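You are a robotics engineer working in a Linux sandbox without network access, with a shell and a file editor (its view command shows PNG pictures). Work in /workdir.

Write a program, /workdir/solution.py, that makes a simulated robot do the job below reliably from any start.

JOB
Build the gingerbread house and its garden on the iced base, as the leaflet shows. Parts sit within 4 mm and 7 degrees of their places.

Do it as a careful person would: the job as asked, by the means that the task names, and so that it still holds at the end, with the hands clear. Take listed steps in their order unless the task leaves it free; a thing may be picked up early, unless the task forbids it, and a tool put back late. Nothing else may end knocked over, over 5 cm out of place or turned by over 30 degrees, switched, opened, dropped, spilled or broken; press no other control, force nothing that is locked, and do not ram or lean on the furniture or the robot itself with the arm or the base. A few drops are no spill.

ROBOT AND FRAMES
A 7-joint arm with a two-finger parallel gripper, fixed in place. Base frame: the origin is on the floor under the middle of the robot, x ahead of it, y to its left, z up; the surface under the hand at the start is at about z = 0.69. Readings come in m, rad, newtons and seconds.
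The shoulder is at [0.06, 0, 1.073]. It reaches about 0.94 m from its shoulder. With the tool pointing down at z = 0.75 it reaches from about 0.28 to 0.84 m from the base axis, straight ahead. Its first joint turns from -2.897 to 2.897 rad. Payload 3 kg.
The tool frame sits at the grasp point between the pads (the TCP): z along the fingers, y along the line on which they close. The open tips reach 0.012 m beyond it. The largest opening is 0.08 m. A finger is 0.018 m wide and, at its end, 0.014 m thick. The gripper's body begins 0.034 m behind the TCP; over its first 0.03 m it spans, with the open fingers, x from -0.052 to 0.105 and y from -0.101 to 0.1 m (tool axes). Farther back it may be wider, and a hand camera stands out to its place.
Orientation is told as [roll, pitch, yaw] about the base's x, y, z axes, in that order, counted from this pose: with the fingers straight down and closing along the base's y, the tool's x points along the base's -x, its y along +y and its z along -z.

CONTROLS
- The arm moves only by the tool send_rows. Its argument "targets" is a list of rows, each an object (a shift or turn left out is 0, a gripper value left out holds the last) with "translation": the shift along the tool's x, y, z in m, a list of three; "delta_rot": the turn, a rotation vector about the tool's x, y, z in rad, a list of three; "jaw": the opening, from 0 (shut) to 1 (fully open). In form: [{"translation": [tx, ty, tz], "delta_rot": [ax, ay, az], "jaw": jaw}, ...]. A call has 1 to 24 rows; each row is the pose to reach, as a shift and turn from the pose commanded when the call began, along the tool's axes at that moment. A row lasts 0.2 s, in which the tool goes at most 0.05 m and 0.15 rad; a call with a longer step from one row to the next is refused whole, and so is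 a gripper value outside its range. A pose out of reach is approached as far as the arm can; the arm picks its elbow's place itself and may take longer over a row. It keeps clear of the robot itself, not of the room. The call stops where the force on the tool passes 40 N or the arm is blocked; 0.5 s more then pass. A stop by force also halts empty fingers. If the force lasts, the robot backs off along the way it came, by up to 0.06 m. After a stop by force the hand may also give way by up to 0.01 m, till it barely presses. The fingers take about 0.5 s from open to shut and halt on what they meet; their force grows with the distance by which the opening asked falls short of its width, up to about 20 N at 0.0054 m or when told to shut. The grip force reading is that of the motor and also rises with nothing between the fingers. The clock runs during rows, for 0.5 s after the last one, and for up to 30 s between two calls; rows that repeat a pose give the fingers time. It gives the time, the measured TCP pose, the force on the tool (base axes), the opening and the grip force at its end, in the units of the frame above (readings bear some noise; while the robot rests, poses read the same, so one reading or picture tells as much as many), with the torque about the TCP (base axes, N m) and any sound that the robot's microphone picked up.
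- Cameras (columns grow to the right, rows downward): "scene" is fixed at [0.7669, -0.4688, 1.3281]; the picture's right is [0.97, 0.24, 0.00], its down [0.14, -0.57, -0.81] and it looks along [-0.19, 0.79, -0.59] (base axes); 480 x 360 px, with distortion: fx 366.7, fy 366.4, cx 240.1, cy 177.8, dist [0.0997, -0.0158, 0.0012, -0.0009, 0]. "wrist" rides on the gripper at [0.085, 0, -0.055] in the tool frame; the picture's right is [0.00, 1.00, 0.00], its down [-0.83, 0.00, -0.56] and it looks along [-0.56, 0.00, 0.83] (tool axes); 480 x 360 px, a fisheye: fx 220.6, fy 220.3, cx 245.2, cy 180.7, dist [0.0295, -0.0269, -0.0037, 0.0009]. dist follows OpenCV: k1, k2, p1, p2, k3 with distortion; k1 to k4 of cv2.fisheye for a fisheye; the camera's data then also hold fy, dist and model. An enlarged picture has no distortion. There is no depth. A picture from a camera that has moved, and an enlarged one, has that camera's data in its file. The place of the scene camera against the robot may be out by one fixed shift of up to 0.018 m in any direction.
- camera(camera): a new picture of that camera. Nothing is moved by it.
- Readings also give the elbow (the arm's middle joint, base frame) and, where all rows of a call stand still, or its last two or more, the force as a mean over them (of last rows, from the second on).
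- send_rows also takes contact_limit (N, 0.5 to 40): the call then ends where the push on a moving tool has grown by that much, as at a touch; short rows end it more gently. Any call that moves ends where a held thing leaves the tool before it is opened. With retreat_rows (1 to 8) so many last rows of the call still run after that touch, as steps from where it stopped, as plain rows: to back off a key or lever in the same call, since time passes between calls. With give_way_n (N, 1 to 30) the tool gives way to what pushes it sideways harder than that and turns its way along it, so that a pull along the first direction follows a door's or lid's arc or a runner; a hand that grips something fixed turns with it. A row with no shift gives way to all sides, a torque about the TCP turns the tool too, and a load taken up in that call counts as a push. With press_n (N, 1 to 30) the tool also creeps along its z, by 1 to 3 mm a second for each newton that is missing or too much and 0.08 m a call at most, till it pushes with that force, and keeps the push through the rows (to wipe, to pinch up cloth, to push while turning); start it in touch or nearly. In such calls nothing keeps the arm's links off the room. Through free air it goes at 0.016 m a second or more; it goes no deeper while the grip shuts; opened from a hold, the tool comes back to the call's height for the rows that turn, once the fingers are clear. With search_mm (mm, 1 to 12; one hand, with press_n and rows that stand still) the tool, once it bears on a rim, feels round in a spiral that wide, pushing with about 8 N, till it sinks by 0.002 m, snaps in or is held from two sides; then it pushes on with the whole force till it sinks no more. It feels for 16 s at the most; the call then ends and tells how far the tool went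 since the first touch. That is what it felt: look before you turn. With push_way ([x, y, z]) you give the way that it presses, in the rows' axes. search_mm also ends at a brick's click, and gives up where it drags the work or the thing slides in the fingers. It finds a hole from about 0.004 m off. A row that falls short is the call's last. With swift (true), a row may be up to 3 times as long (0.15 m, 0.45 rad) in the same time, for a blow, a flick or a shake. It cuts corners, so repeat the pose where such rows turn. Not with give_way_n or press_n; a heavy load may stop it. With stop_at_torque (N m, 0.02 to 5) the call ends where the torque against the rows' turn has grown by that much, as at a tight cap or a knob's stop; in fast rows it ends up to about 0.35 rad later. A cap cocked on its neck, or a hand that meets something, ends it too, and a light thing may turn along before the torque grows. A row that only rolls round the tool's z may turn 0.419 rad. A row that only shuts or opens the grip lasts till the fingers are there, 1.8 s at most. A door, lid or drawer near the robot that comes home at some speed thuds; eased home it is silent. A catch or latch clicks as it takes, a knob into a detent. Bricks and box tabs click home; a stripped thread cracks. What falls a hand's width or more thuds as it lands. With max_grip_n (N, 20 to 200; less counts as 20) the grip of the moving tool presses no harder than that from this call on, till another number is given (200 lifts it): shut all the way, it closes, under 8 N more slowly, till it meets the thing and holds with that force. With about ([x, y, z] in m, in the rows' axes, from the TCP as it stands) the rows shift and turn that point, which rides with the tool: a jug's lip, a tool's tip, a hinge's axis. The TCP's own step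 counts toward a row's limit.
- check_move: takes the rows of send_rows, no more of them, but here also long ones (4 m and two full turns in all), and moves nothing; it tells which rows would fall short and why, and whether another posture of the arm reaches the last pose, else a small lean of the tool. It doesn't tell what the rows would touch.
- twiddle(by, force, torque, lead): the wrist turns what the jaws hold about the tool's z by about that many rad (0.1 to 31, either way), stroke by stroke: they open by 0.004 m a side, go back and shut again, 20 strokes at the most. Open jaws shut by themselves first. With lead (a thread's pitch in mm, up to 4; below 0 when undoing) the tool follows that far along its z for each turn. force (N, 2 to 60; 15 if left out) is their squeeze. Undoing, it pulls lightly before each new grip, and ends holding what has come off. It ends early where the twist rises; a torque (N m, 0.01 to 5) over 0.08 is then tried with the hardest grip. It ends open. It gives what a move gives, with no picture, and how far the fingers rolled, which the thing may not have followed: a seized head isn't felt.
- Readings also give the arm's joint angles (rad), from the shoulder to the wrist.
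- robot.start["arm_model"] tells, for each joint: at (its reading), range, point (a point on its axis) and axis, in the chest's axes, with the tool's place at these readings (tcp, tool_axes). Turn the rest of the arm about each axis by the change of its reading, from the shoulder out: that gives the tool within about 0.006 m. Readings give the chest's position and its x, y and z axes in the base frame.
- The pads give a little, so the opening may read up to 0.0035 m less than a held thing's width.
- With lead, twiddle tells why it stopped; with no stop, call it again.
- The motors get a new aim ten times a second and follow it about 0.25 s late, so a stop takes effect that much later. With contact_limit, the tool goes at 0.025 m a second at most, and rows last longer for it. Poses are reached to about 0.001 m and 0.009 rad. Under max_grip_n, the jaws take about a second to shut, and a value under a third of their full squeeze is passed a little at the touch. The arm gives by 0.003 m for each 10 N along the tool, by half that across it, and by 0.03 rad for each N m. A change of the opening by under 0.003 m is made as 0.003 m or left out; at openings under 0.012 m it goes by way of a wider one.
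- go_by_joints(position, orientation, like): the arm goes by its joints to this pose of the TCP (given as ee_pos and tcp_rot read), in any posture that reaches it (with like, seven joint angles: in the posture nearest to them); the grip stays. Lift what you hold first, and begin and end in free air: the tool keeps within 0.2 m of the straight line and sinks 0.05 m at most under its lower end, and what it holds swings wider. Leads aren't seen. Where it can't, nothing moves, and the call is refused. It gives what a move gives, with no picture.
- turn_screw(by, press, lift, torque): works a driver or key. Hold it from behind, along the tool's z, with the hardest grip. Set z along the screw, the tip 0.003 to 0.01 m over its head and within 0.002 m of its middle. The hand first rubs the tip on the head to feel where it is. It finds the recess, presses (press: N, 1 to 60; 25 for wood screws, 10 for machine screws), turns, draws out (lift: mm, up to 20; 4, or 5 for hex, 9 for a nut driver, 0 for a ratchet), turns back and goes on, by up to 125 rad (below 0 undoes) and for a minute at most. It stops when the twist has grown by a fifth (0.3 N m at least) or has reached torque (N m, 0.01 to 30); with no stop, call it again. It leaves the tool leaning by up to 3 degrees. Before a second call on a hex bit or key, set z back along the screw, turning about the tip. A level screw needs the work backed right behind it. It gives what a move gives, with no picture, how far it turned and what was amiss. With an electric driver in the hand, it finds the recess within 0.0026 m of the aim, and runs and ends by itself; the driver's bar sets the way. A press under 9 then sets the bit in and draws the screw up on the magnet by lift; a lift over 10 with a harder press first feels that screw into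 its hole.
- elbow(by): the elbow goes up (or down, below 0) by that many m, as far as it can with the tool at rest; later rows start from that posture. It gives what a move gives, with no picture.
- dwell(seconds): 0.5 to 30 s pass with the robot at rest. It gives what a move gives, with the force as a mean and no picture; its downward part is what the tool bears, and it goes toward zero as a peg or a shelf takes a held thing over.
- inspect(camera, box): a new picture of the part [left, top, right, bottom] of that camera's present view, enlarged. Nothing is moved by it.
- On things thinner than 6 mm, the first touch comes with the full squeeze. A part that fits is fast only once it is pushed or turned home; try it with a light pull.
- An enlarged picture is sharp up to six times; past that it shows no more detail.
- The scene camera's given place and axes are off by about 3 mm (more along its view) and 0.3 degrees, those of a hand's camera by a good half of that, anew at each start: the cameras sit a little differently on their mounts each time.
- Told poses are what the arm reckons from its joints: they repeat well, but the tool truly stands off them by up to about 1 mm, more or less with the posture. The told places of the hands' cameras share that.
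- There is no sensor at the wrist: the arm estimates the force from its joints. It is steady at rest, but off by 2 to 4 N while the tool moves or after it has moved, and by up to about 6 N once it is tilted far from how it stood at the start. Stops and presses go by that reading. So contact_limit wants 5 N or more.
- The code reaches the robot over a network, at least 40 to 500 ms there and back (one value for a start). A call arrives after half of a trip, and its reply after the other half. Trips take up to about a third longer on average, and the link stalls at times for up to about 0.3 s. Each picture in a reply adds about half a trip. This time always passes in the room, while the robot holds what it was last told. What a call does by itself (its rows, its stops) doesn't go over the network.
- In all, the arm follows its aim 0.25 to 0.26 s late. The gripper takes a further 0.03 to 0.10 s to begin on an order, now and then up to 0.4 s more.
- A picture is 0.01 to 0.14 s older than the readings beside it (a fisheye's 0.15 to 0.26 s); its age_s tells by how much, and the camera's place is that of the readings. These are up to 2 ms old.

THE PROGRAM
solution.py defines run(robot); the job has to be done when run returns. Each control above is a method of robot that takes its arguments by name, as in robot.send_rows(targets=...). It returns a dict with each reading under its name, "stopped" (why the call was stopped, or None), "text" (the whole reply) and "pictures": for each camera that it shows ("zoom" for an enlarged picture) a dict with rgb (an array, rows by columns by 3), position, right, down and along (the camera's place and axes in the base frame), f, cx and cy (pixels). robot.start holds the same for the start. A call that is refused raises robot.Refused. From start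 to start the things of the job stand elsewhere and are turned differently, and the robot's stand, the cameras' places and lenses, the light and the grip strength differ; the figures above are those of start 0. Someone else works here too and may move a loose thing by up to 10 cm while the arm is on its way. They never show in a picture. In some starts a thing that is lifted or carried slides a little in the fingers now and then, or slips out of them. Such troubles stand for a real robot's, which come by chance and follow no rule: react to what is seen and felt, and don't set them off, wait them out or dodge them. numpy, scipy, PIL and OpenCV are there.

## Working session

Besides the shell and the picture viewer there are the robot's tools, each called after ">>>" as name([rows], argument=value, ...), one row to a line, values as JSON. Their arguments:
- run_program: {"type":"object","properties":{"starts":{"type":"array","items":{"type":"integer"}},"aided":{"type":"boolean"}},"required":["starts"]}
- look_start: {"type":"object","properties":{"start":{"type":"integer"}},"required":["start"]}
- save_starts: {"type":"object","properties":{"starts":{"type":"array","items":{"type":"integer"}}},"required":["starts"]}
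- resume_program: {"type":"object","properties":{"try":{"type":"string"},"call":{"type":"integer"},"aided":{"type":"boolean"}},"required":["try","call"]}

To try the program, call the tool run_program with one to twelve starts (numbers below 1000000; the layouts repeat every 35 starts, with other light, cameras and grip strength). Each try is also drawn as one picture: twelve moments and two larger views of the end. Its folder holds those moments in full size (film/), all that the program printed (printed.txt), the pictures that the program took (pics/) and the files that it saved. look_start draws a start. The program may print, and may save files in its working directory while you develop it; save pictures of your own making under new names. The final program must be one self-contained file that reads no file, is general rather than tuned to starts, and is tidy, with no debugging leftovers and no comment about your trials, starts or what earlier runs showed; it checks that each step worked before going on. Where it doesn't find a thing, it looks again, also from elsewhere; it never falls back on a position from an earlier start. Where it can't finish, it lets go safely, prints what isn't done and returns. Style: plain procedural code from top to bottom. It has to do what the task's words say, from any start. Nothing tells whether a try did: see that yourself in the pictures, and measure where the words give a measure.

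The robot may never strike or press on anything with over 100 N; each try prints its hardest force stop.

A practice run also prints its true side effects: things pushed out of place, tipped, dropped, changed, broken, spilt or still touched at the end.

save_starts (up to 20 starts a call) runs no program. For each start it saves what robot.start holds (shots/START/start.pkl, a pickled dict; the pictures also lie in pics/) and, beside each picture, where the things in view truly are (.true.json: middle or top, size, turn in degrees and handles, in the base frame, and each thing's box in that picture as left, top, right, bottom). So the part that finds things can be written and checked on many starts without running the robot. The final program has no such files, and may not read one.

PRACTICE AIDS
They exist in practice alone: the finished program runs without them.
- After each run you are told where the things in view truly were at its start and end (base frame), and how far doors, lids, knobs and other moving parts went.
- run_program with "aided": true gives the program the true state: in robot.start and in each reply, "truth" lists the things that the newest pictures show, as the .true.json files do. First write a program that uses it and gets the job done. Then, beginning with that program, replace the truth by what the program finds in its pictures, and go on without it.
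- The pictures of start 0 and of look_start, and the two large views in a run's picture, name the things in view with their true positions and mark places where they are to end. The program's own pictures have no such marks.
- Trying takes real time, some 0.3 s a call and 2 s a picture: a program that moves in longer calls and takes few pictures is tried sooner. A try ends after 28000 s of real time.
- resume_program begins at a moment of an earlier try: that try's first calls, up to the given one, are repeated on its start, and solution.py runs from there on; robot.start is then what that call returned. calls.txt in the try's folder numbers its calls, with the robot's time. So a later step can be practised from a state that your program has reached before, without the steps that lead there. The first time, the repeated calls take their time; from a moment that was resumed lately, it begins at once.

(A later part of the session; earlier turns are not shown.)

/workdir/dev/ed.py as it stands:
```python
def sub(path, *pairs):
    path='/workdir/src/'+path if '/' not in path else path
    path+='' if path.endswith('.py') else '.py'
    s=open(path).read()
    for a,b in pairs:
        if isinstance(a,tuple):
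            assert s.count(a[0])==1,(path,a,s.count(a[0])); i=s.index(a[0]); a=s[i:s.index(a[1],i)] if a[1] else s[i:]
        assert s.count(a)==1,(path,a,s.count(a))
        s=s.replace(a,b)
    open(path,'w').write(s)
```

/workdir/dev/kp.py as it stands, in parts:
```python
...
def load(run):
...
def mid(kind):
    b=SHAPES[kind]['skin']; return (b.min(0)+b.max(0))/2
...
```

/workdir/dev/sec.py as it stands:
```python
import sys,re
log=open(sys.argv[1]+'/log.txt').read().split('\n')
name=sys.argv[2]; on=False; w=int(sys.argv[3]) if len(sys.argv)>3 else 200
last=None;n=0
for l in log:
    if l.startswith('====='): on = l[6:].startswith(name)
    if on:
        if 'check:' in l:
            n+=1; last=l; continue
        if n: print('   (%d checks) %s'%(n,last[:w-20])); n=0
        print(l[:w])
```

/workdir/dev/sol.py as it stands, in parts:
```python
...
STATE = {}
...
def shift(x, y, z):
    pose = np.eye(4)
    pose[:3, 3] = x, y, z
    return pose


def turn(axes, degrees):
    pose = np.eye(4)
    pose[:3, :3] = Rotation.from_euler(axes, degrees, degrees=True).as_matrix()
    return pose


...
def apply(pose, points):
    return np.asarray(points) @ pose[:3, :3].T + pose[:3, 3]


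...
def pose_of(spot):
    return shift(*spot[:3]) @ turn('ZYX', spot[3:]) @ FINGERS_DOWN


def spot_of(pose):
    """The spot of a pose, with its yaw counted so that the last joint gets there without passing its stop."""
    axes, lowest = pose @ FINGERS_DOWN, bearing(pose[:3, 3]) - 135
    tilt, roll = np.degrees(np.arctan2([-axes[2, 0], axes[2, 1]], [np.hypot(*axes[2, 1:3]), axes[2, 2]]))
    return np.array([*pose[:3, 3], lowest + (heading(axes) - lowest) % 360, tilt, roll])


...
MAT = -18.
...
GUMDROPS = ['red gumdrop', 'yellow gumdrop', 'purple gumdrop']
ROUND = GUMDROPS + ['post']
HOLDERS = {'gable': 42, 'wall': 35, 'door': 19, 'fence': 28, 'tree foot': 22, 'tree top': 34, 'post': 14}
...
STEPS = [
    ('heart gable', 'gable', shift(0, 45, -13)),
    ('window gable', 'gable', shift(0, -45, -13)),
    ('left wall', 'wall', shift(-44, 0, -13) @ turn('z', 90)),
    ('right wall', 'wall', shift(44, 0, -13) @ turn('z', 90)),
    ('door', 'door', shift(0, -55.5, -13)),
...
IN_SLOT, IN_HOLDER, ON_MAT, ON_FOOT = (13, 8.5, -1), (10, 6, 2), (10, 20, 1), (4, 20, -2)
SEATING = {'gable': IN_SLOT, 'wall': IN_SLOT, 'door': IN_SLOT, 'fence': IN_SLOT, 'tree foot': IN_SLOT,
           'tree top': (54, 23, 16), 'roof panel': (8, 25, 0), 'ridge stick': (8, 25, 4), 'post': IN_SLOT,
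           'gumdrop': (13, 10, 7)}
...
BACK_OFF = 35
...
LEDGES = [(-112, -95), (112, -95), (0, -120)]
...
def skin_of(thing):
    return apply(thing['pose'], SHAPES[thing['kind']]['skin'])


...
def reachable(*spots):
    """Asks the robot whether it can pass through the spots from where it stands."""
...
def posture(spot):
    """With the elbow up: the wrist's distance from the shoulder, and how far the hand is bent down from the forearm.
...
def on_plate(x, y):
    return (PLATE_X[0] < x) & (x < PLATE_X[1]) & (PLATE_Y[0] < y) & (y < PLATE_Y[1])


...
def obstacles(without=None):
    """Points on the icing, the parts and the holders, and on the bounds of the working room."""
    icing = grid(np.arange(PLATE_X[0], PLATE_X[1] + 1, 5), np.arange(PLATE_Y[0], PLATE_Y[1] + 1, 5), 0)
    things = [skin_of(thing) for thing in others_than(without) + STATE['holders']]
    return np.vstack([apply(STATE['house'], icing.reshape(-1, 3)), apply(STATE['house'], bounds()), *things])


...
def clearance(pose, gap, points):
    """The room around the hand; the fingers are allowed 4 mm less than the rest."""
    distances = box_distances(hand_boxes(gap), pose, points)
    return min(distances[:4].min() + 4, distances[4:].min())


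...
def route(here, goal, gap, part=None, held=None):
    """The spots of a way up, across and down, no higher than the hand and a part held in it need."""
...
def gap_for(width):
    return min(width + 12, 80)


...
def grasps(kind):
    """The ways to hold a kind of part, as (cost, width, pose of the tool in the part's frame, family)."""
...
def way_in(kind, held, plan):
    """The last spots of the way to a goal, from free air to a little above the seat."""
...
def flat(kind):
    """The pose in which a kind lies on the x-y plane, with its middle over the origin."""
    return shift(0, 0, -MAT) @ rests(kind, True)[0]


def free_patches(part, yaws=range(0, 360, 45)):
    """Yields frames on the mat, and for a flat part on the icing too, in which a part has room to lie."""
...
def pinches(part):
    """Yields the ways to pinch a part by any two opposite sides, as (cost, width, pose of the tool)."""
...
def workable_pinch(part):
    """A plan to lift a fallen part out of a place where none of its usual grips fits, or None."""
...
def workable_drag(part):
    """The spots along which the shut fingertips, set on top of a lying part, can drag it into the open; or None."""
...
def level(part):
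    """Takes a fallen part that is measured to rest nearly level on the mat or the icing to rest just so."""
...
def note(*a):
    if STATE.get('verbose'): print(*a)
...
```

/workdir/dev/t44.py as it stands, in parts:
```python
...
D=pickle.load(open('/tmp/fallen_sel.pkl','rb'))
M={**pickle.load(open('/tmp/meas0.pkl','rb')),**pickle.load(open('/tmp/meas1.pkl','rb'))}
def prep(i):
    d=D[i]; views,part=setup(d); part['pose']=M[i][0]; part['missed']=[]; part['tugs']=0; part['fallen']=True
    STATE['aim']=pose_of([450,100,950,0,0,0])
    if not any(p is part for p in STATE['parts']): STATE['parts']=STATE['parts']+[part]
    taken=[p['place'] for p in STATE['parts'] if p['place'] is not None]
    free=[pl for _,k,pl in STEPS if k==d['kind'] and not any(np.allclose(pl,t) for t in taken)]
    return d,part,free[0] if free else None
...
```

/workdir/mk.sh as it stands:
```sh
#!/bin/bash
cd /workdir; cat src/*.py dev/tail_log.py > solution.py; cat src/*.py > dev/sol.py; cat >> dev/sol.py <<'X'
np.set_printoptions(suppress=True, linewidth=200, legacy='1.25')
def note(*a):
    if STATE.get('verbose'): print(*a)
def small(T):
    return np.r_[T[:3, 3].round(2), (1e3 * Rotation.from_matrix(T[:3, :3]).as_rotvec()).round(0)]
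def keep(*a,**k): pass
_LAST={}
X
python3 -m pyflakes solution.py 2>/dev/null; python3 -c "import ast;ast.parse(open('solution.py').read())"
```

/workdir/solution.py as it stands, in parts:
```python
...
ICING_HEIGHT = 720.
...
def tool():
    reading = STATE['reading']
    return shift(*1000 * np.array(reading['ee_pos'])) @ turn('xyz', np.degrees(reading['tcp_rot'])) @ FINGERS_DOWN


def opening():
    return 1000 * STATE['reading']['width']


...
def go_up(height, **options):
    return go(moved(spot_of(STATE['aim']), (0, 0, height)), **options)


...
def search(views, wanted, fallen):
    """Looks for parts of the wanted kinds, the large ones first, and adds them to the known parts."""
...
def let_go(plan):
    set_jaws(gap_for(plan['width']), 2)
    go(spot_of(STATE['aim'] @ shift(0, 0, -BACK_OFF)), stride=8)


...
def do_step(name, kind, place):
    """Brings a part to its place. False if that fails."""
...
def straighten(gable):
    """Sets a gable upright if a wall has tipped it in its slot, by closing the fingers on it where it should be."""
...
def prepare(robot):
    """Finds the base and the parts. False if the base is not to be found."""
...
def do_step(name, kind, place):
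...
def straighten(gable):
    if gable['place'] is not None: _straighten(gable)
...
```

```bash
cd /workdir; python3 dev/sec.py runs/023_start143 'right post' 200 | uniq -c | tail -32; echo; python3 dev/sec.py runs/023_start142 'left post' 170 | grep -v send_rows | head -32; python3 dev/sec.py runs/023_start142 'left tree' 170 | grep -v "send_rows\|unw" | uniq -c; python3 dev/sec.py runs/023_start144 'right post' 170 | grep -v "send_rows\|unw" | uniq -c
```

```text
      1 lower (0.55, -1) [ 1.7 -0.6 23. ] True [-0.7, -0.1, 1.4] 9.1
      1   #391 send_rows: stopped in row 8: the force on the tool changed by as much a {}
      1 lower (0.55, 1) [-0.   0.9 23.2] True [-0.6, 0.3, 0.3] 9.1
      1   #398 send_rows: stopped in row 7: the force on the tool changed by as much a {}
      1 lower (-1.6500000000000001, -1) [ 0.8 -1.6 22.7] True [-0.8, 0.4, 0.7] 9.1
      1   #402 send_rows: stopped in row 7: the force on the tool changed by as much a {}
      1 lower (-1.6500000000000001, 1) [-1.4 -1.3 22.7] True [0.2, -1.1, 0.5] 9.1
      1   #406 send_rows: stopped in row 6: the force on the tool changed by as much a {}
      1 lower (1.6500000000000001, -1) [ 2.   1.2 23.3] True [-1.8, -0.8, 0.5] 9.1
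      1   #409 send_rows: stopped in row 7: the force on the tool changed by as much a {}
      1 lower (1.6500000000000001, 1) [ 0.3  1.4 23.1] True [-1.2, -0.7, -0.5] 9.1
      1   #416 send_rows: stopped in row 7: the force on the tool changed by as much a {}
      1 lower (0.0, -2) [ 1.7 -1.7 22.9] True [-0.5, -1.6, 1.6] 9.1
      1   #420 send_rows: stopped in row 5: the held thing left the tool; the commande {}
      1 lower (0.0, 2) [-2.1  0.  20.4] True [-0.8, -0.1, 0.6] 0.0
      1 NOT IN
      1 LOST 546.8 [373.  42.  43.]
      1 ===== right post 1 550.5
      1 unwind [-0.07  0.95  0.12  1.42  0.66  0.61 -1.59] [ 818.   58. 1059.] [-0.061, 0.56, 0.07, 1.401, 0.511, 0.974, -1.312]
      1 unwound [ 478.   31. 1073.] [0.077, -0.391, 0.0, 2.477, -0.002, 1.052, -0.785]
      1    (1 checks)   #431 check: row 1 (row 1: the arm is stretched; short by 0.049 m and 0.768 rad; no clear postu
      1 post [0.62, 0.62, 0.3, 0.19, 0.17, 0.16, 0.15, 0.13]
      1 found [[ 0.01  0.97 -0.22]] [377.  42.   4.]
      1 ===== right post 2 574.5
      1 unwind [ 0.22  0.81  0.25  1.38 -0.89  1.13 -1.16] [ 770.  197. 1059.] [0.222, 0.634, 0.278, 1.271, -0.792, 1.351, -1.347]
      1 unwound [ 464.  112. 1073.] [0.258, -0.393, 0.012, 2.477, 0.005, 1.052, -0.791]
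      1 look 4 [0.72, 0.73, 0.71, 0.54, 0.53, 0.52, 0.75, 0.54, 0.54]
      1 unwind [-0.12  0.99  0.23  1.31  0.01  0.69 -0.89] [ 834.   60. 1058.] [-0.134, 0.688, 0.258, 1.171, 0.028, 1.126, -0.831]
      1 unwound [ 479.   32. 1073.] [0.079, -0.387, -0.002, 2.473, -0.002, 1.056, -0.785]
     24 no plan 0
      1 stops [20.2, 25.2, 32.7, 33.3, 15.9, 22.5, 14.2, 18.8, 14.4, 19.3, 13.5, 16.4, 14.2, 19.2, 16.1, 15.9, 15.5, 15.3, 15.4, 15.2, 19.8, 24.4, 17.0, 18.8, 12.7, 14.2, 14.1, 14.2, 13.5, 13.2, 15.4, 14.7, 2
      1 

===== left post 0 364.2
unwind [ 0.75  0.33 -0.04  2.34  0.47  0.26 -0.86] [ 489.  350. 1060.] [0.785, -0.075, -0.124, 2.257, 0.161, 0.733, -0.579]
unwound [ 385.  265. 1073.] [0.674, -0.389, 0.01, 2.475, 0.005, 1.056, -0.787]
plan 1 3.2 [6.4 6.4] 10 [ 0.  0. 42.] [830.   2. 743. 135.  24.  -0.] [427. 182. 748. 120.  24.  -0.] final
look 1 [0.98] [ 0.62  0.27  0.   -0.   -0.    2.  ]
plan 1 2.8 [6.4 6.4] 10 [ 0.  0. 42.] [830.   3. 743. 135.  24.  -0.] [427. 182. 748. 120.  24.  -0.] final
there 0.98 65
grip [-0.1  -0.31 -0.09 -2.    2.   -2.  ] 9.299999999999999 [0.22, 1.087, -0.246, 1.358, -0.26, 0.461, -2.007]
DROPPED in row 2
base [ 0.07  0.07  0.   -0.   -0.    0.  ] 604 604
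carried 9.299999999999999 [0.796, 0.316, -0.283, 2.576, -0.941, 0.419, -0.672]
lower (0, 0) [-0.9 -1.3 20.1] True [0.3, -0.6, 1.4] 9.299999999999999
lower (0, -6) [-4.1 -3.8 20.5] True [0.5, -0.8, 1.9] 9.299999999999999
lower (0.0, 0) [-0.1  0.3 20.1] True [-0.9, 0.0, 0.0] 9.299999999999999
lower (-1.1, 0) [-1.1  0.9 19.9] True [0.0, -1.2, 2.8] 9.299999999999999
lower (1.1, 0) [ 0.3 -0.9 20.2] True [0.1, 1.1, 0.0] 9.299999999999999
lower (-0.55, -1) [-1.7  0.1 20.2] True [-0.4, -0.1, 2.3] 9.299999999999999
lower (-0.55, 1) [-0.1  2.1 19.7] True [0.7, -0.1, 0.9] 9.0
lower (0.55, -1) [ 0.3 -0.7 20.4] True [-0.7, 0.5, -0.1] 9.299999999999999
lower (0.55, 1) [ 1.4  0.6 19.9] True [-1.2, -0.3, 1.7] 9.0
lower (-1.6500000000000001, -1) [-2.6  0.4 19.9] True [0.1, -0.5, 2.8] 9.0
lower (-1.6500000000000001, 1) [-0.4  2.7 19.3] True [-0.3, -0.2, 1.2] 9.0
lower (1.6500000000000001, -1) [ 0.6 -1.6 20.2] True [-0.2, -1.6, 1.8] 9.0
lower (1.6500000000000001, 1) [ 2.3 -0.3 20.4] True [0.4, 0.3, 1.8] 9.0
lower (0.0, -2) [-2.  -1.  20.3] True [0.9, -0.5, 0.9] 9.0
lower (0.0, 2) [ 1.3  1.5 19.9] True [-2.2, -0.9, 2.0] 9.0
lower (-2.2, 0) [-2.   1.3 20. ] True [1.4, -0.2, 0.6] 9.0
lower (2.2, 0) [ 1.8 -1.6 20.4] True [0.0, 0.1, 0.0] 9.0
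lower (-1.1, -2) [-3.   0.6 20.2] True [1.2, -1.2, 2.0] 9.0
lower (-1.1, 2) [ 0.7  2.2 20. ] True [-0.4, 0.4, 1.5] 9.0
lower (1.1, -2) [ 0.  -2.  20.2] True [-0.2, 0.7, 1.2] 9.0
lower (1.1, 2) [ 2.3  1.5 20.2] True [-0.3, -0.1, 2.6] 9.0
      1 ===== left tree foot 0 57.9
      1 plan 1 4.3 [6.4 7. ] 6 [ 0.  0. 45.] [817. 109. 746. 135.  18.  -0.] [476. 321. 751. 135.  18.  -0.] final
      1 look 1 [0.99] [-0.74 -0.73  0.   -0.   -0.   -2.  ]
      1 plan 1 3.8 [6.7 7. ] 6 [ 0.  0. 45.] [816. 109. 746. 135.  18.  -0.] [476. 321. 751. 135.  18.  -0.] final
      1 there 0.97 179
      1 grip [-1.04 -0.02 -0.51 -0.   -2.   -5.  ] 5.7 [0.408, 1.096, -0.307, 1.316, -0.002, 0.597, -2.072]
      1 DROPPED in row 14
      1 LOST 107.5 [-102.   15.   68.]
      1 ===== left tree foot 1 111.4
      1 look 4 [0.0, 0.9, 0.91, 0.9, 0.91, 0.91, 0.91, 0.9, 0.91]
      1 found [[-0.44  0.9   0.05]] [-117.   82.   -5.]
      1 ===== left tree foot 2 133.8
      1 look 4 [0.89, 0.88, 0.89, 0.89, 0.89, 0.89, 0.89, 0.89, 0.89]
     21 no plan 0
      1 stops [49.0, 27.3, 21.1, 27.2, 35.8, 38.8, 25.4, 31.5, 19.1, 25.2, 20.2, 26.3, 17.9, 24.0, 19.1, 25.7, 17.3, 24.6, 34.0, 38.5, 34.5, 35.8, 23.6, 29.6, 18.0, 23.8, 20.2, 2
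      1 plan 1 20.7 [9.9 6.8] 67 [  0. -13.  34.] [537. 359. 729. 220.   4.   3.] [512. 222. 735.  45.  30.  -0.] STATION
     13 no plan 0
      1 plan 1 17.3 [4.9 5.3] 52 [ -0. -13.  18.] [523. 211. 735. 135.  51.  -0.] [524. 227. 738. 225. -39.   0.] STATION
      1 there 0.92 218
      1 grip [ 0.08  0.15  0.21 -0.   -6.    8.  ] 65.10000000000001 [0.562, 0.735, 0.066, 2.012, -0.279, 0.337, -2.96]
      1 carried 65.10000000000001 [1.18, 0.817, -0.705, 1.944, 0.408, 1.108, -0.555]
      1 lower (0, 0) [-0.6 -0.3  1.3] False [1.1, 0.4, -1.1] 65.10000000000001
      1 ===== left tree foot 3 234.0
      1 look 4 [0.89, 0.9, 0.91, 0.89, 0.91, 0.9, 0.9, 0.9, 0.89]
     13 no plan 0
      1 plan 1 18.2 [4.7 5.3] 52 [ -0. -13.  18.] [522. 211. 735. 135.  51.   0.] [524. 227. 738. 225. -39.   0.] STATION
      1 there 0.85 207
      1 grip [ 0.62 -0.96 -0.03 -2.   -2.    9.  ] 50.1 [0.695, 0.658, -0.063, 2.19, -1.449, 0.848, -0.379]
      1 carried 50.1 [-0.002, 0.899, 0.595, 1.703, -0.59, 1.433, -3.033]
      1 lower (0, 0) [-0.2  0.1  0.8] False [0.0, -0.9, 5.0] 50.1
      1 ===== left tree foot 4 296.5
      1 look 4 [0.91, 0.91, 0.91, 0.91, 0.91, 0.91, 0.91, 0.91, 0.91]
      1 plan 1 0.4 [9. 9.] 6 [ 0.  0. 42.] [516. 219. 761. 135.  -0.  -0.] [476. 321. 748. 135.   0.  -0.] final
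      1 there 0.93 124
      1 grip [-0.25 -0.13  0.45 -2.    2.    0.  ] 5.4 [0.457, 0.503, -0.007, 2.337, 0.003, 0.302, -1.909]
      1 carried 5.4 [0.648, 0.473, 0.009, 2.285, -0.016, 0.384, -1.686]
      1 base [-0.14 -0.41  0.   -0.    0.    1.  ] 451 452
      1 lower (0, 0) [ 0.1 -0.1  0.1] True [-1.1, 0.4, 1.4] 5.4
      1 base [-0.14 -0.27  0.   -0.   -0.   -1.  ] 414 415
      1 stands 2 0.97 288 1.3
      1 RESULT left tree foot dropped True
      1 ===== right post 0 578.0
      1 plan 1 3.4 [7.3 7.3] 10 [ 0.  0. 42.] [ 539. -635.  744.  -75.  -30.    0.] [ 381. -296.  749. -120.  -30.   -0.] final
      1 look 1 [0.98] [ 0.36 -0.21 -0.    0.    0.   60.  ]
      1 plan 1 2.9 [7.3 7.3] 10 [ 0.  0. 42.] [ 539. -635.  744.  -72.  -30.    0.] [ 381. -296.  749. -120.  -30.   -0.] final
      1 there 0.92 47
      1 grip [-0.68 -0.2  -0.09  5.    1.    4.  ] 9.1 [-0.674, 1.15, -0.302, 1.361, 0.124, 0.187, 0.405]
      1 DROPPED in row 5
      1 LOST 612.6 [194. -33. 125.]
      1 ===== right post 1 617.3
      1 post [0.35, 0.31, 0.27, 0.26, 0.17, 0.04, 0.0, 0.0]
      1 found [[0.   0.97 0.24]] [165.  23. -14.]
      1 ===== right post 2 647.4
      1 look 4 [0.83, 0.84, 0.05, 0.02, 0.08, 0.12, 0.04, 0.04, 0.02]
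      1 plan 1 10.8 [ 8.9 10. ] 15 [ 9.  0. 66.] [ 467. -456.  729.   29.  -18.    0.] [ 389. -294.  773.   15.   61.    0.] final
      1 there 0.95 121
      1 grip [-0.04 -0.24  0.26  1.   -2.    2.  ] 14.3 [-0.923, 0.771, 0.059, 1.911, 0.6, 0.476, -1.927]
      1 carried 14.3 [0.038, 0.717, -0.522, 2.025, -0.34, 1.33, -0.543]
      1 base [-0.15  0.08  0.    0.    0.    0.  ] 84 242
      1 base [-0.2  -0.02  0.   -0.    0.    1.  ] 587 587
      1 carried 14.3 [0.045, 0.717, -0.527, 2.026, -0.335, 1.325, -0.548]
      1 lower (0, 0) [ 0.2  0.2 -0.2] False [-0.9, 1.6, 2.2] 14.3
      1 base [ 0.04 -0.18  0.    0.   -0.   -0.  ] 547 556
      1 stands 2 0.95 124 1.0
      1 RESULT right post dropped True
      1 real 665.5739538669586 sim 760.6
      1 
```

```bash
cd /workdir; cat runs/021_*/log.txt runs/019_*/log.txt | grep "^plan" | awk '{print $2}' | sort -n | uniq -c | tr '\n' ';'; echo; cat runs/020_*/log.txt | grep "^plan\|^no plan" | awk '{print $1,($1=="plan"?$2:$3)}' | sort | uniq -c | tr '\n' ';'; echo; cat dev/t8.py; cp -r src dev/src_023; cp dev/sol.py /tmp/sol_023.py; grep real runs/021_*/log.txt | cut -d: -f2 | tr '\n' ';'
```

```text
    830 1;      3 2;      1 4;      1 5;
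    610 no 0;      6 no 1;      2 no 3;    351 plan 1;      1 plan 2;
from kit import *
import sys,time,sol
sol.reachable=lambda *a:True
for s in map(int,sys.argv[1:]):
    H=STATE['house']=true_house(s);STATE['aim']=pose_of([450,100,950,0,0,0])
    STATE['parts']=[dict(kind=k,pose=kit_pose(H,x,y),place=None,fallen=False,pink=.4*(x==0)) for k,x,y in KIT+[('yellow gumdrop',103,-254+20)]]
    STATE['parts'][-1]['pose']=kit_pose(H,60,-285)
    STATE['holders']=[{'kind':p['kind']+' holder','for':p['kind'],'pose':p['pose']} for p in STATE['parts'] if p['kind']+' holder' in SHAPES]
    board = grid(np.arange(-160, 161, 10), np.arange(0, 290, 10), 0).reshape(-1, 3)
    STATE['leaflet'] = apply(STATE['house'] @ shift(0, 135, MAT) @ turn('x', 72), board)
    for name,kind,place in STEPS:
        t0=time.time();part=choose(name,kind,place);log=[]
        sol.note=lambda *a:log.append(a)
        pl=workable_plan(part,place)
        if pl is None: print(s,name,'NO PLAN');
        else:
            A,B=spot_of(pl['source']@pl['grasp']),spot_of(pl['pose']@pl['spin']@pl['grasp'])
            print(s,f'{name:17}',pl['width'],pl['grasp'][:3,3].round(),'tilt',round(A[4]),round(B[4]),'tw',round(A[3]-bearing(A)),round(B[3]-bearing(B)),'yawH',round(B[3]-heading(H)),'post',np.round(posture(A)),np.round(posture(B)),round(pl['cost'],1),np.round(pl['room'],1),pl['place'] is not None,round(time.time()-t0,1))
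            STATE['aim']=pose_of(B)
        part['pose']=H@place;part['place']=place
real 1901.4755697250366 sim 1517.3;real 1943.3311176300049 sim 1523.5;real 1689.5685048103333 sim 1207.9;real 1777.9506924152374 sim 1319.2;real 1642.5548441410065 sim 1153.3;real 1656.5509338378906 sim 1137.5;real 1937.3211266994476 sim 1382.0;real 1701.4217047691345 sim 1259.0;real 1595.2368774414062 sim 1107.1;real 1595.5391159057617 sim 1111.8;real 1823.130221605301 sim 1366.4;real 1654.3548748493195 sim 1164.6;
```

```bash
cd /workdir/dev; cat > e13.py <<'X'
from ed import sub
sub('b_model',("(10, 6, 2), (10, 20, 1), (4, 20, -2)","(10, 6, 2), (10, 20, 0), (4, 20, -2)"))
sub('f_plan',
(('def plans(part, source, goal):','def way_in('),'''def site_at(pose, seating=ON_MAT, place=None, fallen=True):
    """A pose in which a part is picked up or put down, how it is put in there, and what then holds for the part."""
    return {'pose': pose, 'seating': seating, 'place': place, 'fallen': fallen}


def access(part, site):
    """How the hand gets at a part at a site, worked out only as far as it is asked for.

    Gives the spins under which the part looks the same, a function that lists the ways to take a grasp as (effort,
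    number of the spin, yaw), and a function that tells how much room the hand has in one of these.
    """
    if 'access' not in site:
        kind, others = part['kind'], obstacles(part)
        spins = [turn('z', spin) for spin in range(0, 360, 15 if kind in ROUND else 180)]
        poses = [shift(0, 0, max(0, site['seating'][2])) @ site['pose'] @ spin for spin in spins]
        others = others[norm(others - site['pose'][:3, 3], axis=1) < 350]
        with_part = np.vstack([others, skin_of(dict(part, pose=poses[0]))])

        @cache
        def ways(index):
            hands = enumerate(pose @ grasps(kind)[index][2] for pose in poses)
            spots = [(spin, spot_of(hand)) for spin, hand in hands if abs(hand[2, 1]) < .5 and hand[2, 2] < -.4]
            return [(effort(spot), spin, spot[3]) for spin, spot in spots]

        @cache
        def room(index, spin):
            _, width, grasp, _ = grasps(kind)[index]
            return room_to_grip(poses[spin] @ grasp, gap_for(width), others, with_part)

        site['access'] = spins, ways, room
    return site['access']


def plans(part, source, goal):
    """Yields ways to move a part from one site to another, the roomy and easy ones first."""
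    (spins, picks, room_here), (_, puts, room_there) = access(part, source), access(part, goal)
    yaw, options = spot_of(STATE['aim'])[3], []
    for index, (cost, _, _, family) in enumerate(grasps(part['kind'])):
        if part['missed'].count(family) < 2 and picks(index):
            options += [(cost + e0 + e1 + (abs(y0 - y1) + abs(y0 - yaw)) / 150, False, index, s0, s1)
                        for (e0, s0, y0), (e1, s1, y1) in product(picks(index), puts(index)) if e0 + e1 < 99]
    heapify(options)
    while options:
        cost, weighed, index, s0, s1 = heappop(options)
        if weighed:
            _, width, grasp, family = grasps(part['kind'])[index]
            yield dict(goal, cost=cost, width=width, grasp=grasp, family=family, source=source['pose'] @ spins[s0],
                       room=(room_here(index, s0), room_there(index, s1)),  # DEV
                       spin=spins[s1])
        elif room_here(index, s0) > 4.2 and room_there(index, s1) > 4.2:
            tightness = max(0, 7.5 - min(room_here(index, s0), room_there(index, s1)))
            heappush(options, (cost + .6 * tightness ** 2, True, index, s0, s1))


def best_plan(part, source, goal):
    return next(plans(part, source, goal), None)


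'''),
('''def effort(spot):''','''def room_to_grip(hand, gap, others, with_part):
    """The least room that the hand has as it comes up to a part, grips it and lifts it; at least 4.2 mm are needed."""
    least = clearance(hand, gap, others[::11])
    for back, rise in ((0, 0), (15, 0), (BACK_OFF, 0), (0, 15), (0, 40)):
        if least > 4.2:
            pose = shift(0, 0, rise) @ hand @ shift(0, 0, -back)
            least = min(least, clearance(pose, gap, others if rise else with_part))
    return least


def effort(spot):'''),
(('def seats(part, place):','def flat(kind)'),'''def seats(part, place):
    """Yields the sites at which a part stands upright: its place, the empty holders that take it, free patches."""
    kind = part['kind']
    uphill = shift(4 * np.sign(place[2, 0]), 0, 0) if kind == 'roof panel' else np.eye(4)
    yield site_at(STATE['house'] @ place @ uphill, SEATING[kind], place, False)
    for holder in sorted(STATE['holders'], key=lambda holder: (holder['for'] != kind, HOLDERS[holder['for']])):
        if all(norm(skin_of(other) - holder['pose'][:3, 3], axis=1).min() > 12 for other in STATE['parts']):
            if kind == holder['for'] or part['fallen'] and kind in FLAT_KINDS and HOLDERS[holder['for']] > HOLDERS[kind]:
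                yield site_at(holder['pose'], IN_HOLDER, None, kind != holder['for'])
            if holder['for'] == 'gable' and kind == 'wall' and abs(part['pose'][2, 1]) > .7:
                for spin in (0, 180):
                    yield site_at(holder['pose'] @ turn('z', spin) @ shift(-40.3, 0, 39.4) @ turn('y', 90), IN_HOLDER)
    if kind in FLAT_KINDS and part['pose'][2, 2] < .9:
        yield from (site_at(patch, ON_FOOT) for patch in free_patches(part, (0, 45, 90, 135)))


'''),
("(0, 2 * (kind in HOLDERS))","(0, 2 * (kind in FLAT_KINDS))"),
(('def stations(part, place):','def pinches(part)'),'''def stations(part, source, goals):
    """Sites in the open where a part can be laid, to go on to one of the goals with a new grip; the best first."""
    poses, rated = [patch @ flat(part['kind']) for patch in free_patches(part)], []
    poses += [STATE['house'] @ shift(x, y, 0) for x, y in LEDGES if part['kind'] in GUMDROPS]
    for station in map(site_at, poses):
        there = len(rated) < 12 and best_plan(part, source, station)
        onward = there and list(islice(filter(None, (best_plan(part, station, goal) for goal in goals)), 2))
        if onward:
            rated.append((min(plan['cost'] for plan in onward) + there['cost'] / 4, station))
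    note('stops', [round(c, 1) for c, _ in rated])
    return [station for _, station in sorted(rated, key=lambda entry: entry[0])]


def workable(part, source, goals):
    """The best plan from a site to the first of the goals to which the arm can follow the whole way, or None."""
    tries = 0
    for goal in goals:
        manners = set()
        for plan in islice(plans(part, source, goal), 300):
            hand, held, gap = plan['source'] @ plan['grasp'], inv(plan['grasp']), gap_for(plan['width'])
            pick, put = spot_of(hand), spot_of(plan['pose'] @ plan['spin'] @ plan['grasp'])
            manner = tuple((np.r_[pick[3:], put[3:]] / [25, 7, 20, 25, 7, 20]).round())
            if manner in manners:
                continue
            manners.add(manner)
            last, tries = way_in(part['kind'], held, plan), tries + 1
            if reachable(*route(spot_of(STATE['aim']), spot_of(hand @ shift(0, 0, -BACK_OFF)), gap), pick,
                         *route(pick, last[0], gap, part, held), *last, put):
                note('plan', tries, round(plan['cost'], 1), np.round(plan['room'], 1), plan['width'], plan['grasp'][:3, 3].round(), pick.round(), put.round(), 'final' if plan['place'] is not None else 'STATION %s' % (plan['seating'],))
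                return plan
            if tries > 24:
                return None
            if len(manners) >= (3 if goal['place'] is None else 16):
                break
    note('no plan', tries)
    return None


def workable_plan(part, place):
    """A plan that takes a part to one of its seats, or else to a station from which it can go on; or None."""
    source, goals = site_at(part['pose']), list(seats(part, place))
    if best_plan(part, source, source) is None:
        return None
    plan = workable(part, source, goals)
    for station in [] if plan else stations(part, source, goals)[:3]:
        first_leg = workable(part, source, [station])
        if first_leg and workable(part, station, goals):
            return first_leg
    return plan


'''),
(('''    points = np.vstack([others, skin_of(part)])

    def fits''','''        way = route('''),'''    with_part = np.vstack([others, skin_of(part)])
    options = sorted(pinches(part), key=lambda pinch: pinch[0] + 8 * part['missed'].count(f'pinch {pinch[1] // 8}'))
    roomy = (pinch for pinch in options if room_to_grip(pinch[2], gap_for(pinch[1]), others, with_part) > 5)
    for _, width, hand in islice(roomy, 12):
'''),
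(('def drags(part):','def workable_drag(part)'),'''def slides(part):
    """Yields the short slides of a lying part that nothing blocks, as lists of motions; the shortest first."""
    body, points = skin_of(part), obstacles(part)
    middle, blocking = body.mean(0), KDTree(points[points[:, 2] > body[:, 2].min() + 2.5])
    options = product((30, 60, 100), range(0, 360, 30), (0, 45, -45))
    for length, direction, spin in sorted(options, key=lambda option: option[0] + abs(option[2])):
        slide = apply(turn('z', direction), [length, 0, 0])
        way = [shift(*middle + share * slide) @ turn('z', share * spin) @ shift(*-middle)
               for share in np.linspace(0, 1, 3 + length // 15 + abs(spin) // 20)]
        ends = apply(inv(STATE['house']), [middle, middle + slide, middle + 1.25 * slide])
        if len(set(on_plate(*ends[:, :2].T))) == 1 and cv2.pointPolygonTest(STATE['mat'], ends[1, :2], True) > 0:
            if all(blocking.query(apply(motion, body), distance_upper_bound=9)[0].min() > 2.2 for motion in way[1:]):
                yield way


'''),
('''    for way in islice(drags(part), 12 if hands else 0):
        free = (hand for hand in hands if all(clearance(motion @ hand, 0, points) > 6.5 for motion in way))
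        for hand in islice(free, 4):
''','''    for way in islice(slides(part), 24 if hands and part['kind'] in FLAT_KINDS else 0):
        end = site_at(way[-1] @ part['pose'])
        free = (hand for hand in hands if all(clearance(motion @ hand, 0, points) > 6.5 for motion in way))
        for hand in islice(free, 2 if best_plan(part, end, end) else 0):
'''))
sub('b_model',("for held_kind, half_length in HOLDERS.items():","FLAT_KINDS = [kind for kind in HOLDERS if kind != 'post']\nfor held_kind, half_length in HOLDERS.items():"))
sub('g_job',
("        return next(plans(part, part['pose'], next(seats(part, place))), {'cost': 99})['cost']","        return (best_plan(part, site_at(part['pose']), next(seats(part, place))) or {'cost': 99})['cost']"),
('''    back = dict(plan, pose=plan['source'], spin=np.eye(4), seating=ON_MAT if part['fallen'] else IN_HOLDER,
                place=None, fallen=part['fallen'])
''','''    back = plan | site_at(plan['source'], ON_MAT if part['fallen'] else IN_HOLDER, None, part['fallen'])
    back['spin'] = np.eye(4)
'''))
X
python3 e13.py; cd ..; ./mk.sh; cd dev; sed -i "s/place=None,fallen=False,pink/place=None,fallen=False,missed=[],tugs=0,pink/" t8.py; cat > t55.py <<'X'
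from t44 import *
import random
idx=[i for i in range(len(D)) if D[i]['truth']['tilt']>4 and M[i][1]>.45 and D[i]['truth']['tilt']<170]
for i in idx[int(sys.argv[1])::int(sys.argv[2])]:
    d,part,place=prep(i); t0=time.time(); o=[]
    if place is None: continue
    P=inv(STATE['house'])@part['pose']; c=apply(P,mid(d['kind']))
    pl=workable_plan(part,place); t1=time.time()
    if pl is None:
        o='pinch' if workable_pinch(part) else 'NOPINCH'; t2=time.time(); o+=' %.0fs '%(t2-t1)+('drag' if workable_drag(part) is not None else 'NODRAG')+' %.0fs'%(time.time()-t2)
    else:
        A,B=spot_of(pl['source']@pl['grasp']),spot_of(pl['pose']@pl['spin']@pl['grasp'])
        o='w%d t%d r%d>%d %s c%.0f'%(pl['width'],A[4],A[5],B[4],'F' if pl['place'] is not None else {ON_MAT:'mat',ON_FOOT:'stand',IN_HOLDER:'holder'}[pl['seating']],pl['cost'])
    print(i,d['kind'],c.round(),'%.0fs'%(t1-t0),o,flush=True)
X
export OMP_NUM_THREADS=1 OPENBLAS_NUM_THREADS=1; (timeout 400 python3 t55.py 0 2 > /tmp/t55.txt 2>&1 &); timeout 300 python3 t8.py 0 1 2>&1 | cut -c1-150 | head -20; sleep 100; cat /tmp/t55.txt
```

```text
0 heart gable       8 [ 0.  0. 92.] tilt 0 0 tw 76 106 yawH 180 post [589.  39.] [540.  34.] 0.9 [7.5 7.5] True 0.5
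0 window gable      8 [ 0.  0. 92.] tilt 0 0 tw 85 108 yawH 180 post [495.  28.] [454.  25.] 0.0 [7.5 7.5] True 0.4
0 left wall         8 [ 0.  0. 54.] tilt 0 0 tw 72 13 yawH 90 post [468.  21.] [493.  24.] 1.7 [10.4  6.2] True 1.0
0 right wall        8 [ 0.  0. 54.] tilt 0 0 tw 84 21 yawH 90 post [420.  16.] [517.  27.] 2.5 [10.4  6. ] True 0.3
0 door              28 [ 0. 11. 34.] tilt 30 30 tw 177 199 yawH 270 post [518. -14.] [392. -29.] 19.3 [10.   5.8] True 1.9
0 left tree foot    6 [ 0.  0. 45.] tilt 18 18 tw 125 97 yawH 180 post [697.  44.] [498.  22.] 7.4 [ 6.4 10. ] True 1.7
0 right tree foot   6 [ 0.  0. 48.] tilt 0 0 tw 119 115 yawH 180 post [678.  50.] [554.  31.] 4.9 [ 7.7 10. ] True 0.7
0 left tree top     6 [ 0.  0. 57.] tilt 0 0 tw 122 7 yawH 90 post [622.  41.] [495.  26.] 0.6 [10.   8.1] True 0.6
0 right tree top    6 [ 0.  0. 57.] tilt -12 -12 tw -53 25 yawH 90 post [650.  37.] [517.  16.] 2.2 [10. 10.] True 0.5
0 left roof panel   22 [ 0.  0. 22.] tilt 0 -45 tw -52 -77 yawH 0 post [539.  26.] [480.  25.] 0.8 [6.9 6.9] True 0.7
0 right roof panel  22 [ 0.  0. 22.] tilt 0 45 tw -45 -69 yawH 0 post [614.  36.] [585.  67.] 0.2 [6.9 6.9] True 0.7
0 ridge stick       12 [ 0.  0. 14.] tilt 0 0 tw -65 17 yawH 90 post [348.   1.] [493.  33.] 1.2 [6.5 8. ] True 0.5
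0 red gumdrop       17 [ 0.  0. 22.] tilt -12 -12 tw 67 -37 yawH 45 post [387.   2.] [406.  -2.] 2.5 [9.7 6.4] True 2.8
0 yellow gumdrop    17 [-4.  0. 22.] tilt -24 -24 tw -77 20 yawH 90 post [324.  -5.] [380. -24.] 7.5 [7.6 6.2] True 10.1
0 purple gumdrop    17 [ 0.  0. 22.] tilt -12 -12 tw 57 58 yawH 120 post [412.   2.] [472.  10.] 1.8 [9.7 6.5] True 1.8
0 left post         10 [ 0.  0. 42.] tilt -30 -30 tw 9 47 yawH 120 post [704.  21.] [349. -20.] 9.8 [7.3 7.3] True 7.1
0 right post        10 [ 0.  0. 42.] tilt -30 -30 tw 12 70 yawH 135 post [657.  10.] [398.   2.] 3.9 [7.3 7.3] True 1.9
0 left fence        6 [ 0.  0. 31.] tilt 12 12 tw 69 100 yawH 180 post [426.  19.] [376.   6.] 1.3 [10.   8.6] True 1.4
0 right fence       6 [ 0.  0. 31.] tilt -12 -12 tw 84 120 yawH 180 post [365.   5.] [460.  25.] 1.0 [9.  8.6] True 0.5
1 heart gable       8 [ 0.  0. 92.] tilt 0 0 tw 87 123 yawH 180 post [452.  24.] [491.  29.] 0.6 [7.5 7.5] True 0.3
0 wall [-139.  -73.    1.] 2s w68 t28 r17>14 mat c28
4 yellow gumdrop [ 343. -162.   -9.] 1s w17 t50 r0>-38 F c15
6 fence [  60. -148.   -4.] 5s w60 t-2 r0>29 mat c15
14 red gumdrop [ 338. -158.   -9.] 1s w17 t-29 r0>61 F c11
16 fence [-240.  -96.   -9.] 1s w60 t38 r0>-34 holder c11
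18 ridge stick [   4. -191.  -12.] 0s w12 t0 r0>0 F c4
22 tree top [181.   4. -15.] 1s NOPINCH 4s NODRAG 1s
24 wall [-165.  -17.    0.] 2s w68 t24 r6>29 mat c24
34 tree top [193.  11.  -5.] 2s pinch 3s drag 1s
36 tree top [181.  19.  -4.] 2s pinch 3s drag 1s
44 door [ -3. -91.   3.] 5s w28 t-28 r0>61 holder c20
48 wall [-341.   95.   22.] 0s w8 t51 r0>-37 holder c12
51 tree foot [-161.   15.   11.] 1s w6 t50 r-1>-46 holder c14
53 tree foot [-104.   15.   18.] 1s w6 t58 r0>-24 F c5
55 tree foot [103.  16.  18.] 1s w6 t-36 r0>46 F c12
57 tree top [-102.   14.   51.] 0s w6 t0 r-7>0 F c4
59 tree top [144.  12.  11.] 0s pinch 2s NODRAG 1s
61 tree top [139.   2.   1.] 0s pinch 3s NODRAG 1s
63 tree top [140.  -6.   1.] 0s pinch 3s NODRAG 1s
65 tree top [-105.   15.   51.] 0s w6 t0 r-7>0 F c4
70 door [-204.   80.   -8.] 5s w28 t1 r-9>15 mat c11
72 tree top [155. -32. -10.] 0s pinch 4s NODRAG 1s
74 tree foot [-100.   47.    3.] 5s w67 t-15 r0>-15 mat c20
76 tree foot [ 89. -70.   3.] 1s w52 t50 r0>-39 stand c29
79 door [-166.  149.  -12.] 0s pinch 2s drag 1s
82 wall [158.  -4.   0.] 0s pinch 4s NODRAG 1s
84 door [ 73. -24.  14.] 1s w6 t52 r0>-37 holder c14
86 tree foot [330. 107.   7.] 0s pinch 2s NODRAG 1s
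88 tree top [235.  43.  -4.] 1s pinch 3s drag 1s
91 wall [-216.  -93.   -3.] 2s w68 t29 r0>28 mat c16
93 wall [-344.   96.   22.] 0s w8 t51 r0>-37 holder c11
95 tree top [ 41. 124. -15.] 0s pinch 4s NODRAG 2s
97 tree top [137.  -0.   2.] 0s pinch 3s NODRAG 1s
100 wall [-211.  -92.   -3.] 1s w68 t28 r0>28 mat c18
102 wall [-212.  -45.   -5.] 1s pinch 3s NODRAG 1s
104 wall [-328.   95.   21.] 1s w8 t59 r0>-30 holder c7
106 tree foot [ 223. -183.  -15.] 6s w67 t0 r0>0 mat c21
108 tree foot [ 226. -181.  -15.] 6s w67 t0 r0>0 mat c22
110 tree foot [ 220. -189.  -15.] 1s w52 t-28 r0>61 stand c13
115 door [-205.  107.   11.] 1s w28 t23 r0>29 F c19
```

```bash
cd /workdir/dev; cat > t56.py <<'X'
from kp import *
import sol,time
sol.reachable=lambda *spots: all(posture(s)[1]>-36 and 240<posture(s)[0]<717 for s in spots)
def show(part,place):
    t0=time.time(); P=inv(STATE['house'])@part['pose']; c=apply(P,mid(part['kind']))
    pl=workable_plan(part,place); t1=time.time()
    if pl is None:
        o='pinch' if workable_pinch(part) else 'NOPINCH'; o+=' %.0fs '%(time.time()-t1)
    else:
        A,B=spot_of(pl['source']@pl['grasp']),spot_of(pl['pose']@pl['spin']@pl['grasp'])
        o='w%d z%d t%d r%d>%d %s c%.0f'%(pl['width'],pl['grasp'][2,3],A[4],A[5],B[4],'F' if pl['place'] is not None else {ON_MAT:'mat',ON_FOOT:'stand',IN_HOLDER:'holder'}[pl['seating']],pl['cost'])
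    print(part['kind'],c.round(),P[:2,2].round(1),'%.0fs'%(t1-t0),o,flush=True)
def restore(k):
    STATE.update(house=k['house'],mount=k['mount'],white=k['white'],parts=[dict(p,missed=[],tugs=0) for p in k['parts']],holders=k['holders'],mat=k['mat'],aim=pose_of([450,100,950,0,0,0]))
if sys.argv[1]=='0':
  for run in ('023_start142','023_start143'):
    k=load(run)[-1]; restore(k)
    part=[p for p in STATE['parts'] if p['kind']=='post' and p['fallen']][0]; level(part)
    show(part,STEPS[16][2])
rng=np.random.default_rng(int(sys.argv[1]))
for run in ('021_start105','021_start106','021_start107','021_start109'):
    K=[k for k in load(run) if k['label']=='look']
    for kind in ('post','yellow gumdrop','post','fence'):
        k=[k for k in K if k['kind']==kind][-1]; restore(k)
        part=[p for p in STATE['parts'] if p['kind']==kind and p['place'] is None][0]
        place=[pl for _,kk,pl in STEPS if kk==kind][-1]
        pts=KDTree(obstacles(part)[:,:3][obstacles(part)[:,2]>STATE['house'][2,3]+1])
        while True:
            x,y=rng.uniform(-300,380),rng.uniform(-190,100); fl=0 if on_plate(x,y) else MAT
            part.update(pose=STATE['house']@shift(x,y,fl)@turn('z',rng.uniform(0,360))@flat(kind),fallen=True)
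            b=apply(inv(STATE['house']),skin_of(part))
            if pts.query(skin_of(part))[0].min()>2 and (fl==0 or not on_plate(b[:,0],b[:,1]).any()) and not(abs(x)<50 and abs(y)<50): break
        show(part,place)
X
export OMP_NUM_THREADS=1 OPENBLAS_NUM_THREADS=1; (timeout 500 python3 t56.py 1 > /tmp/t56.txt 2>&1 &); timeout 500 python3 t56.py 0; sleep 20; cat /tmp/t56.txt
```

```text
post [ 187. -176.  -11.] [-0.8  0.6] 6s w15 z66 t28 r0>28 mat c19
post [388.  10.  -4.] [ 0.3 -0.9] 9s w10 z36 t-27 r0>-14 mat c21
post [-287.   50.  -11.] [-0.5 -0.9] 1s w15 z66 t-28 r0>61 F c15
yellow gumdrop [335.  47.  -9.] [ 0. -1.] 13s pinch 2s 
post [ 288. -180.  -11.] [-1.   0.1] 1s w15 z66 t-28 r0>61 F c15
fence [-181.   60.  -15.] [-0.3  1. ] 4s w60 z30 t28 r0>29 mat c16
post [-211.    2.  -11.] [-0.8  0.6] 7s w10 z40 t0 r0>0 mat c25
yellow gumdrop [118. -79.   9.] [-0. -1.] 1s w17 z25 t-28 r0>60 F c12
post [371.   6. -10.] [-0.8  0.6] 0s pinch 3s 
fence [168. -77. -15.] [ 0.8 -0.7] 3s w60 z30 t-28 r0>60 holder c21
post [186. -40. -10.] [0.9 0.4] 1s w15 z66 t32 r0>-57 F c17
yellow gumdrop [105. -92.   9.] [0.6 0.8] 9s w29 z14 t60 r0>0 mat c27
post [ 309. -127.  -10.] [-0.7  0.7] 1s w15 z66 t-28 r0>61 F c15
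fence [-242.   51.  -15.] [-1.  -0.2] 5s w43 z21 t0 r0>0 mat c19
post [ 239. -119.  -11.] [ 0.3 -0.9] 1s w15 z66 t-28 r0>60 F c14
yellow gumdrop [ -25. -133.    9.] [ 0.5 -0.8] 2s w17 z25 t50 r0>-38 F c13
post [  99. -105.    7.] [-0.9  0.5] 9s w10 z36 t0 r0>0 mat c22
fence [-165.   83.  -15.] [0.7 0.7] 8s w43 z21 t0 r0>0 mat c25
post [ 343. -104.  -11.] [0.5 0.9] 8s w10 z36 t0 r0>0 mat c21
yellow gumdrop [263. -71.  -9.] [-0.3  1. ] 12s pinch 2s 
post [-280.   24.  -11.] [-0.2  1. ] 1s w15 z66 t32 r0>-57 F c18
fence [-161. -114.  -15.] [-1. -0.] 2s w60 z30 t-28 r0>61 holder c25
post [356.  16. -10.] [-0.3  1. ] 0s pinch 3s 
yellow gumdrop [  51. -156.   -9.] [-0.7  0.7] 6s w17 z0 t28 r0>29 mat c21
post [230.  -8. -10.] [-0.5 -0.9] 1s w15 z66 t-28 r0>60 F c15
fence [-274.  -37.  -15.] [0.3 1. ] 5s w60 z32 t0 r0>0 mat c18
post [-254.   -1.  -10.] [-0.8 -0.6] 1s w15 z66 t33 r0>-56 F c18
yellow gumdrop [ 103. -114.    9.] [-0.8 -0.5] 6s w29 z14 t0 r0>0 mat c21
post [-195.   46.  -10.] [-0.9  0.4] 0s pinch 2s 
fence [ 236. -135.  -15.] [-0.9 -0.3] 2s w60 z30 t-29 r0>61 holder c29
post [-166. -163.  -11.] [-0.8 -0.6] 23s pinch 3s 
yellow gumdrop [286.  64.  -9.] [0.2 1. ] 0s pinch 3s 
post [-110. -190.  -11.] [-0.8  0.6] 7s w10 z36 t29 r0>28 mat c21
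fence [189.  53. -15.] [1.  0.2] 0s pinch 4s 
```

```bash
cd /workdir/dev; cat > e14.py <<'X'
from ed import sub
sub('g_job',
(('def run(robot):',None),'''def build(left):
    """Does the steps in their order and strikes each from the list of those left; stops at one that fails."""
    for name, kind, place in STEPS:
        if not do_step(name, kind, place):
            return
        left.remove(name)
        for part in STATE['parts']:
            if name in ('right wall', 'right tree top') and part['kind'] == 'gable':
                straighten(part)


def withdraw():
    """Sets down what the fingers may still hold, and takes the hand up clear of everything."""
    STATE['aim'] = tool()
    if opening() > 2 and STATE['reading']['grasp_force'] > 8:
        go_up(ICING_HEIGHT + MAT + 12 - tool()[2, 3], stride=3, contact_limit=6)
        let_go({'width': opening()})
    go_up(max(0, 950 - tool()[2, 3]))


def run(robot):
    left = [name for name, _, _ in STEPS]
    try:
        if prepare(robot):
            build(left)
    except robot.Refused as refusal:
        print('The robot refused a call:', refusal)
    withdraw()
    print('Not done: ' + ', '.join(left) if left else 'The house and its garden are built.')
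'''))
X
python3 e14.py; cat > /workdir/mkfinal.py <<'X'
import glob,re,ast,sys
s=''.join(open(f).read() for f in sorted(glob.glob('/workdir/src/*.py')))
s=''.join(l for l in s.splitlines(True) if not re.search(r'\bnote\(|\bkeep\(|_LAST|# DEV',l))
t=ast.parse(s)
out=sys.argv[1] if len(sys.argv)>1 else '/workdir/solution.py'
open(out,'w').write(s)
for n,l in enumerate(s.splitlines(),1):
    if len(l)>120: print('long',n,len(l),l.strip()[:70])
names=[n for n in ast.walk(t) if isinstance(n,ast.Name)]
loads={n.id for n in names if isinstance(n.ctx,ast.Load)}
import builtins
defs={n.id for n in names if isinstance(n.ctx,ast.Store)}|{n.name for n in ast.walk(t) if isinstance(n,ast.FunctionDef)}|{a.arg for n in ast.walk(t) if isinstance(n,ast.arguments) for a in n.args+n.kwonlyargs+[x for x in (n.vararg,n.kwarg) if x]}|{(a.asname or a.name) for n in ast.walk(t) if isinstance(n,(ast.Import,ast.ImportFrom)) for a in n.names}|{n.name for n in ast.walk(t) if isinstance(n,ast.ExceptHandler)}
print('undefined',loads-defs-set(dir(builtins))); print('unused',defs-loads-{'_','run'})
for f in t.body:
    if isinstance(f,ast.FunctionDef):
        st={n.id for n in ast.walk(f) if isinstance(n,ast.Name) and isinstance(n.ctx,ast.Store)}|{a.arg for a in f.args.args}
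        ld={n.id for n in ast.walk(f) if isinstance(n,ast.Name) and isinstance(n.ctx,ast.Load)}
        if st-ld-{'_'}: print('unused in',f.name,st-ld-{'_'})
print(len(s.splitlines()),'lines')
X
cd ..; python3 mkfinal.py /tmp/final.py; grep -o "grasp_force[^,]*" runs/021_start105/calls.txt | head -3; sed -n 60,75p runs/021_start105/calls.txt | cut -c1-200
```

```text
long 638 126 image = np.maximum(image, np.minimum(*[filled_in(has_colour(view, stri
long 860 121 for view, (blot, _, size) in zip(views, blots) if blot.any()] + [(poin
long 866 121 poses = ranked([middle @ nudge(np.r_[0, 0, 0, 1000 * swing]) for swing
long 886 121 ((250 / norm(layer - view['pose'][:3, 3], axis=-1).clip(50)) ** 3).ast
long 1089 121 if kind == holder['for'] or part['fallen'] and kind in FLAT_KINDS and 
long 1184 124 left, right = (np.c_[x, z][pinched & (abs(y - side) < .7)] for side in
long 1298 121 pose, tolerance = pose @ turn('z', np.degrees(np.arctan2(-pose[2, 0], 
long 1321 123 """Measures the pose of a loose part: from above if it stands as expec
undefined set()
unused {None}
unused in follow_base {'score'}
1649 lines
60 109.0 s send_rows
61 111.1 s go_by_joints
62 112.5 s elbow
63 113.3 s check_move
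64 113.9 s check_move
65 117.6 s send_rows
66 118.0 s inspect
67 119.1 s check_move
68 122.2 s send_rows
69 122.7 s inspect
70 125.7 s send_rows
71 127.0 s send_rows
72 128.2 s send_rows
73 129.4 s send_rows
74 130.5 s send_rows
75 132.6 s send_rows
```

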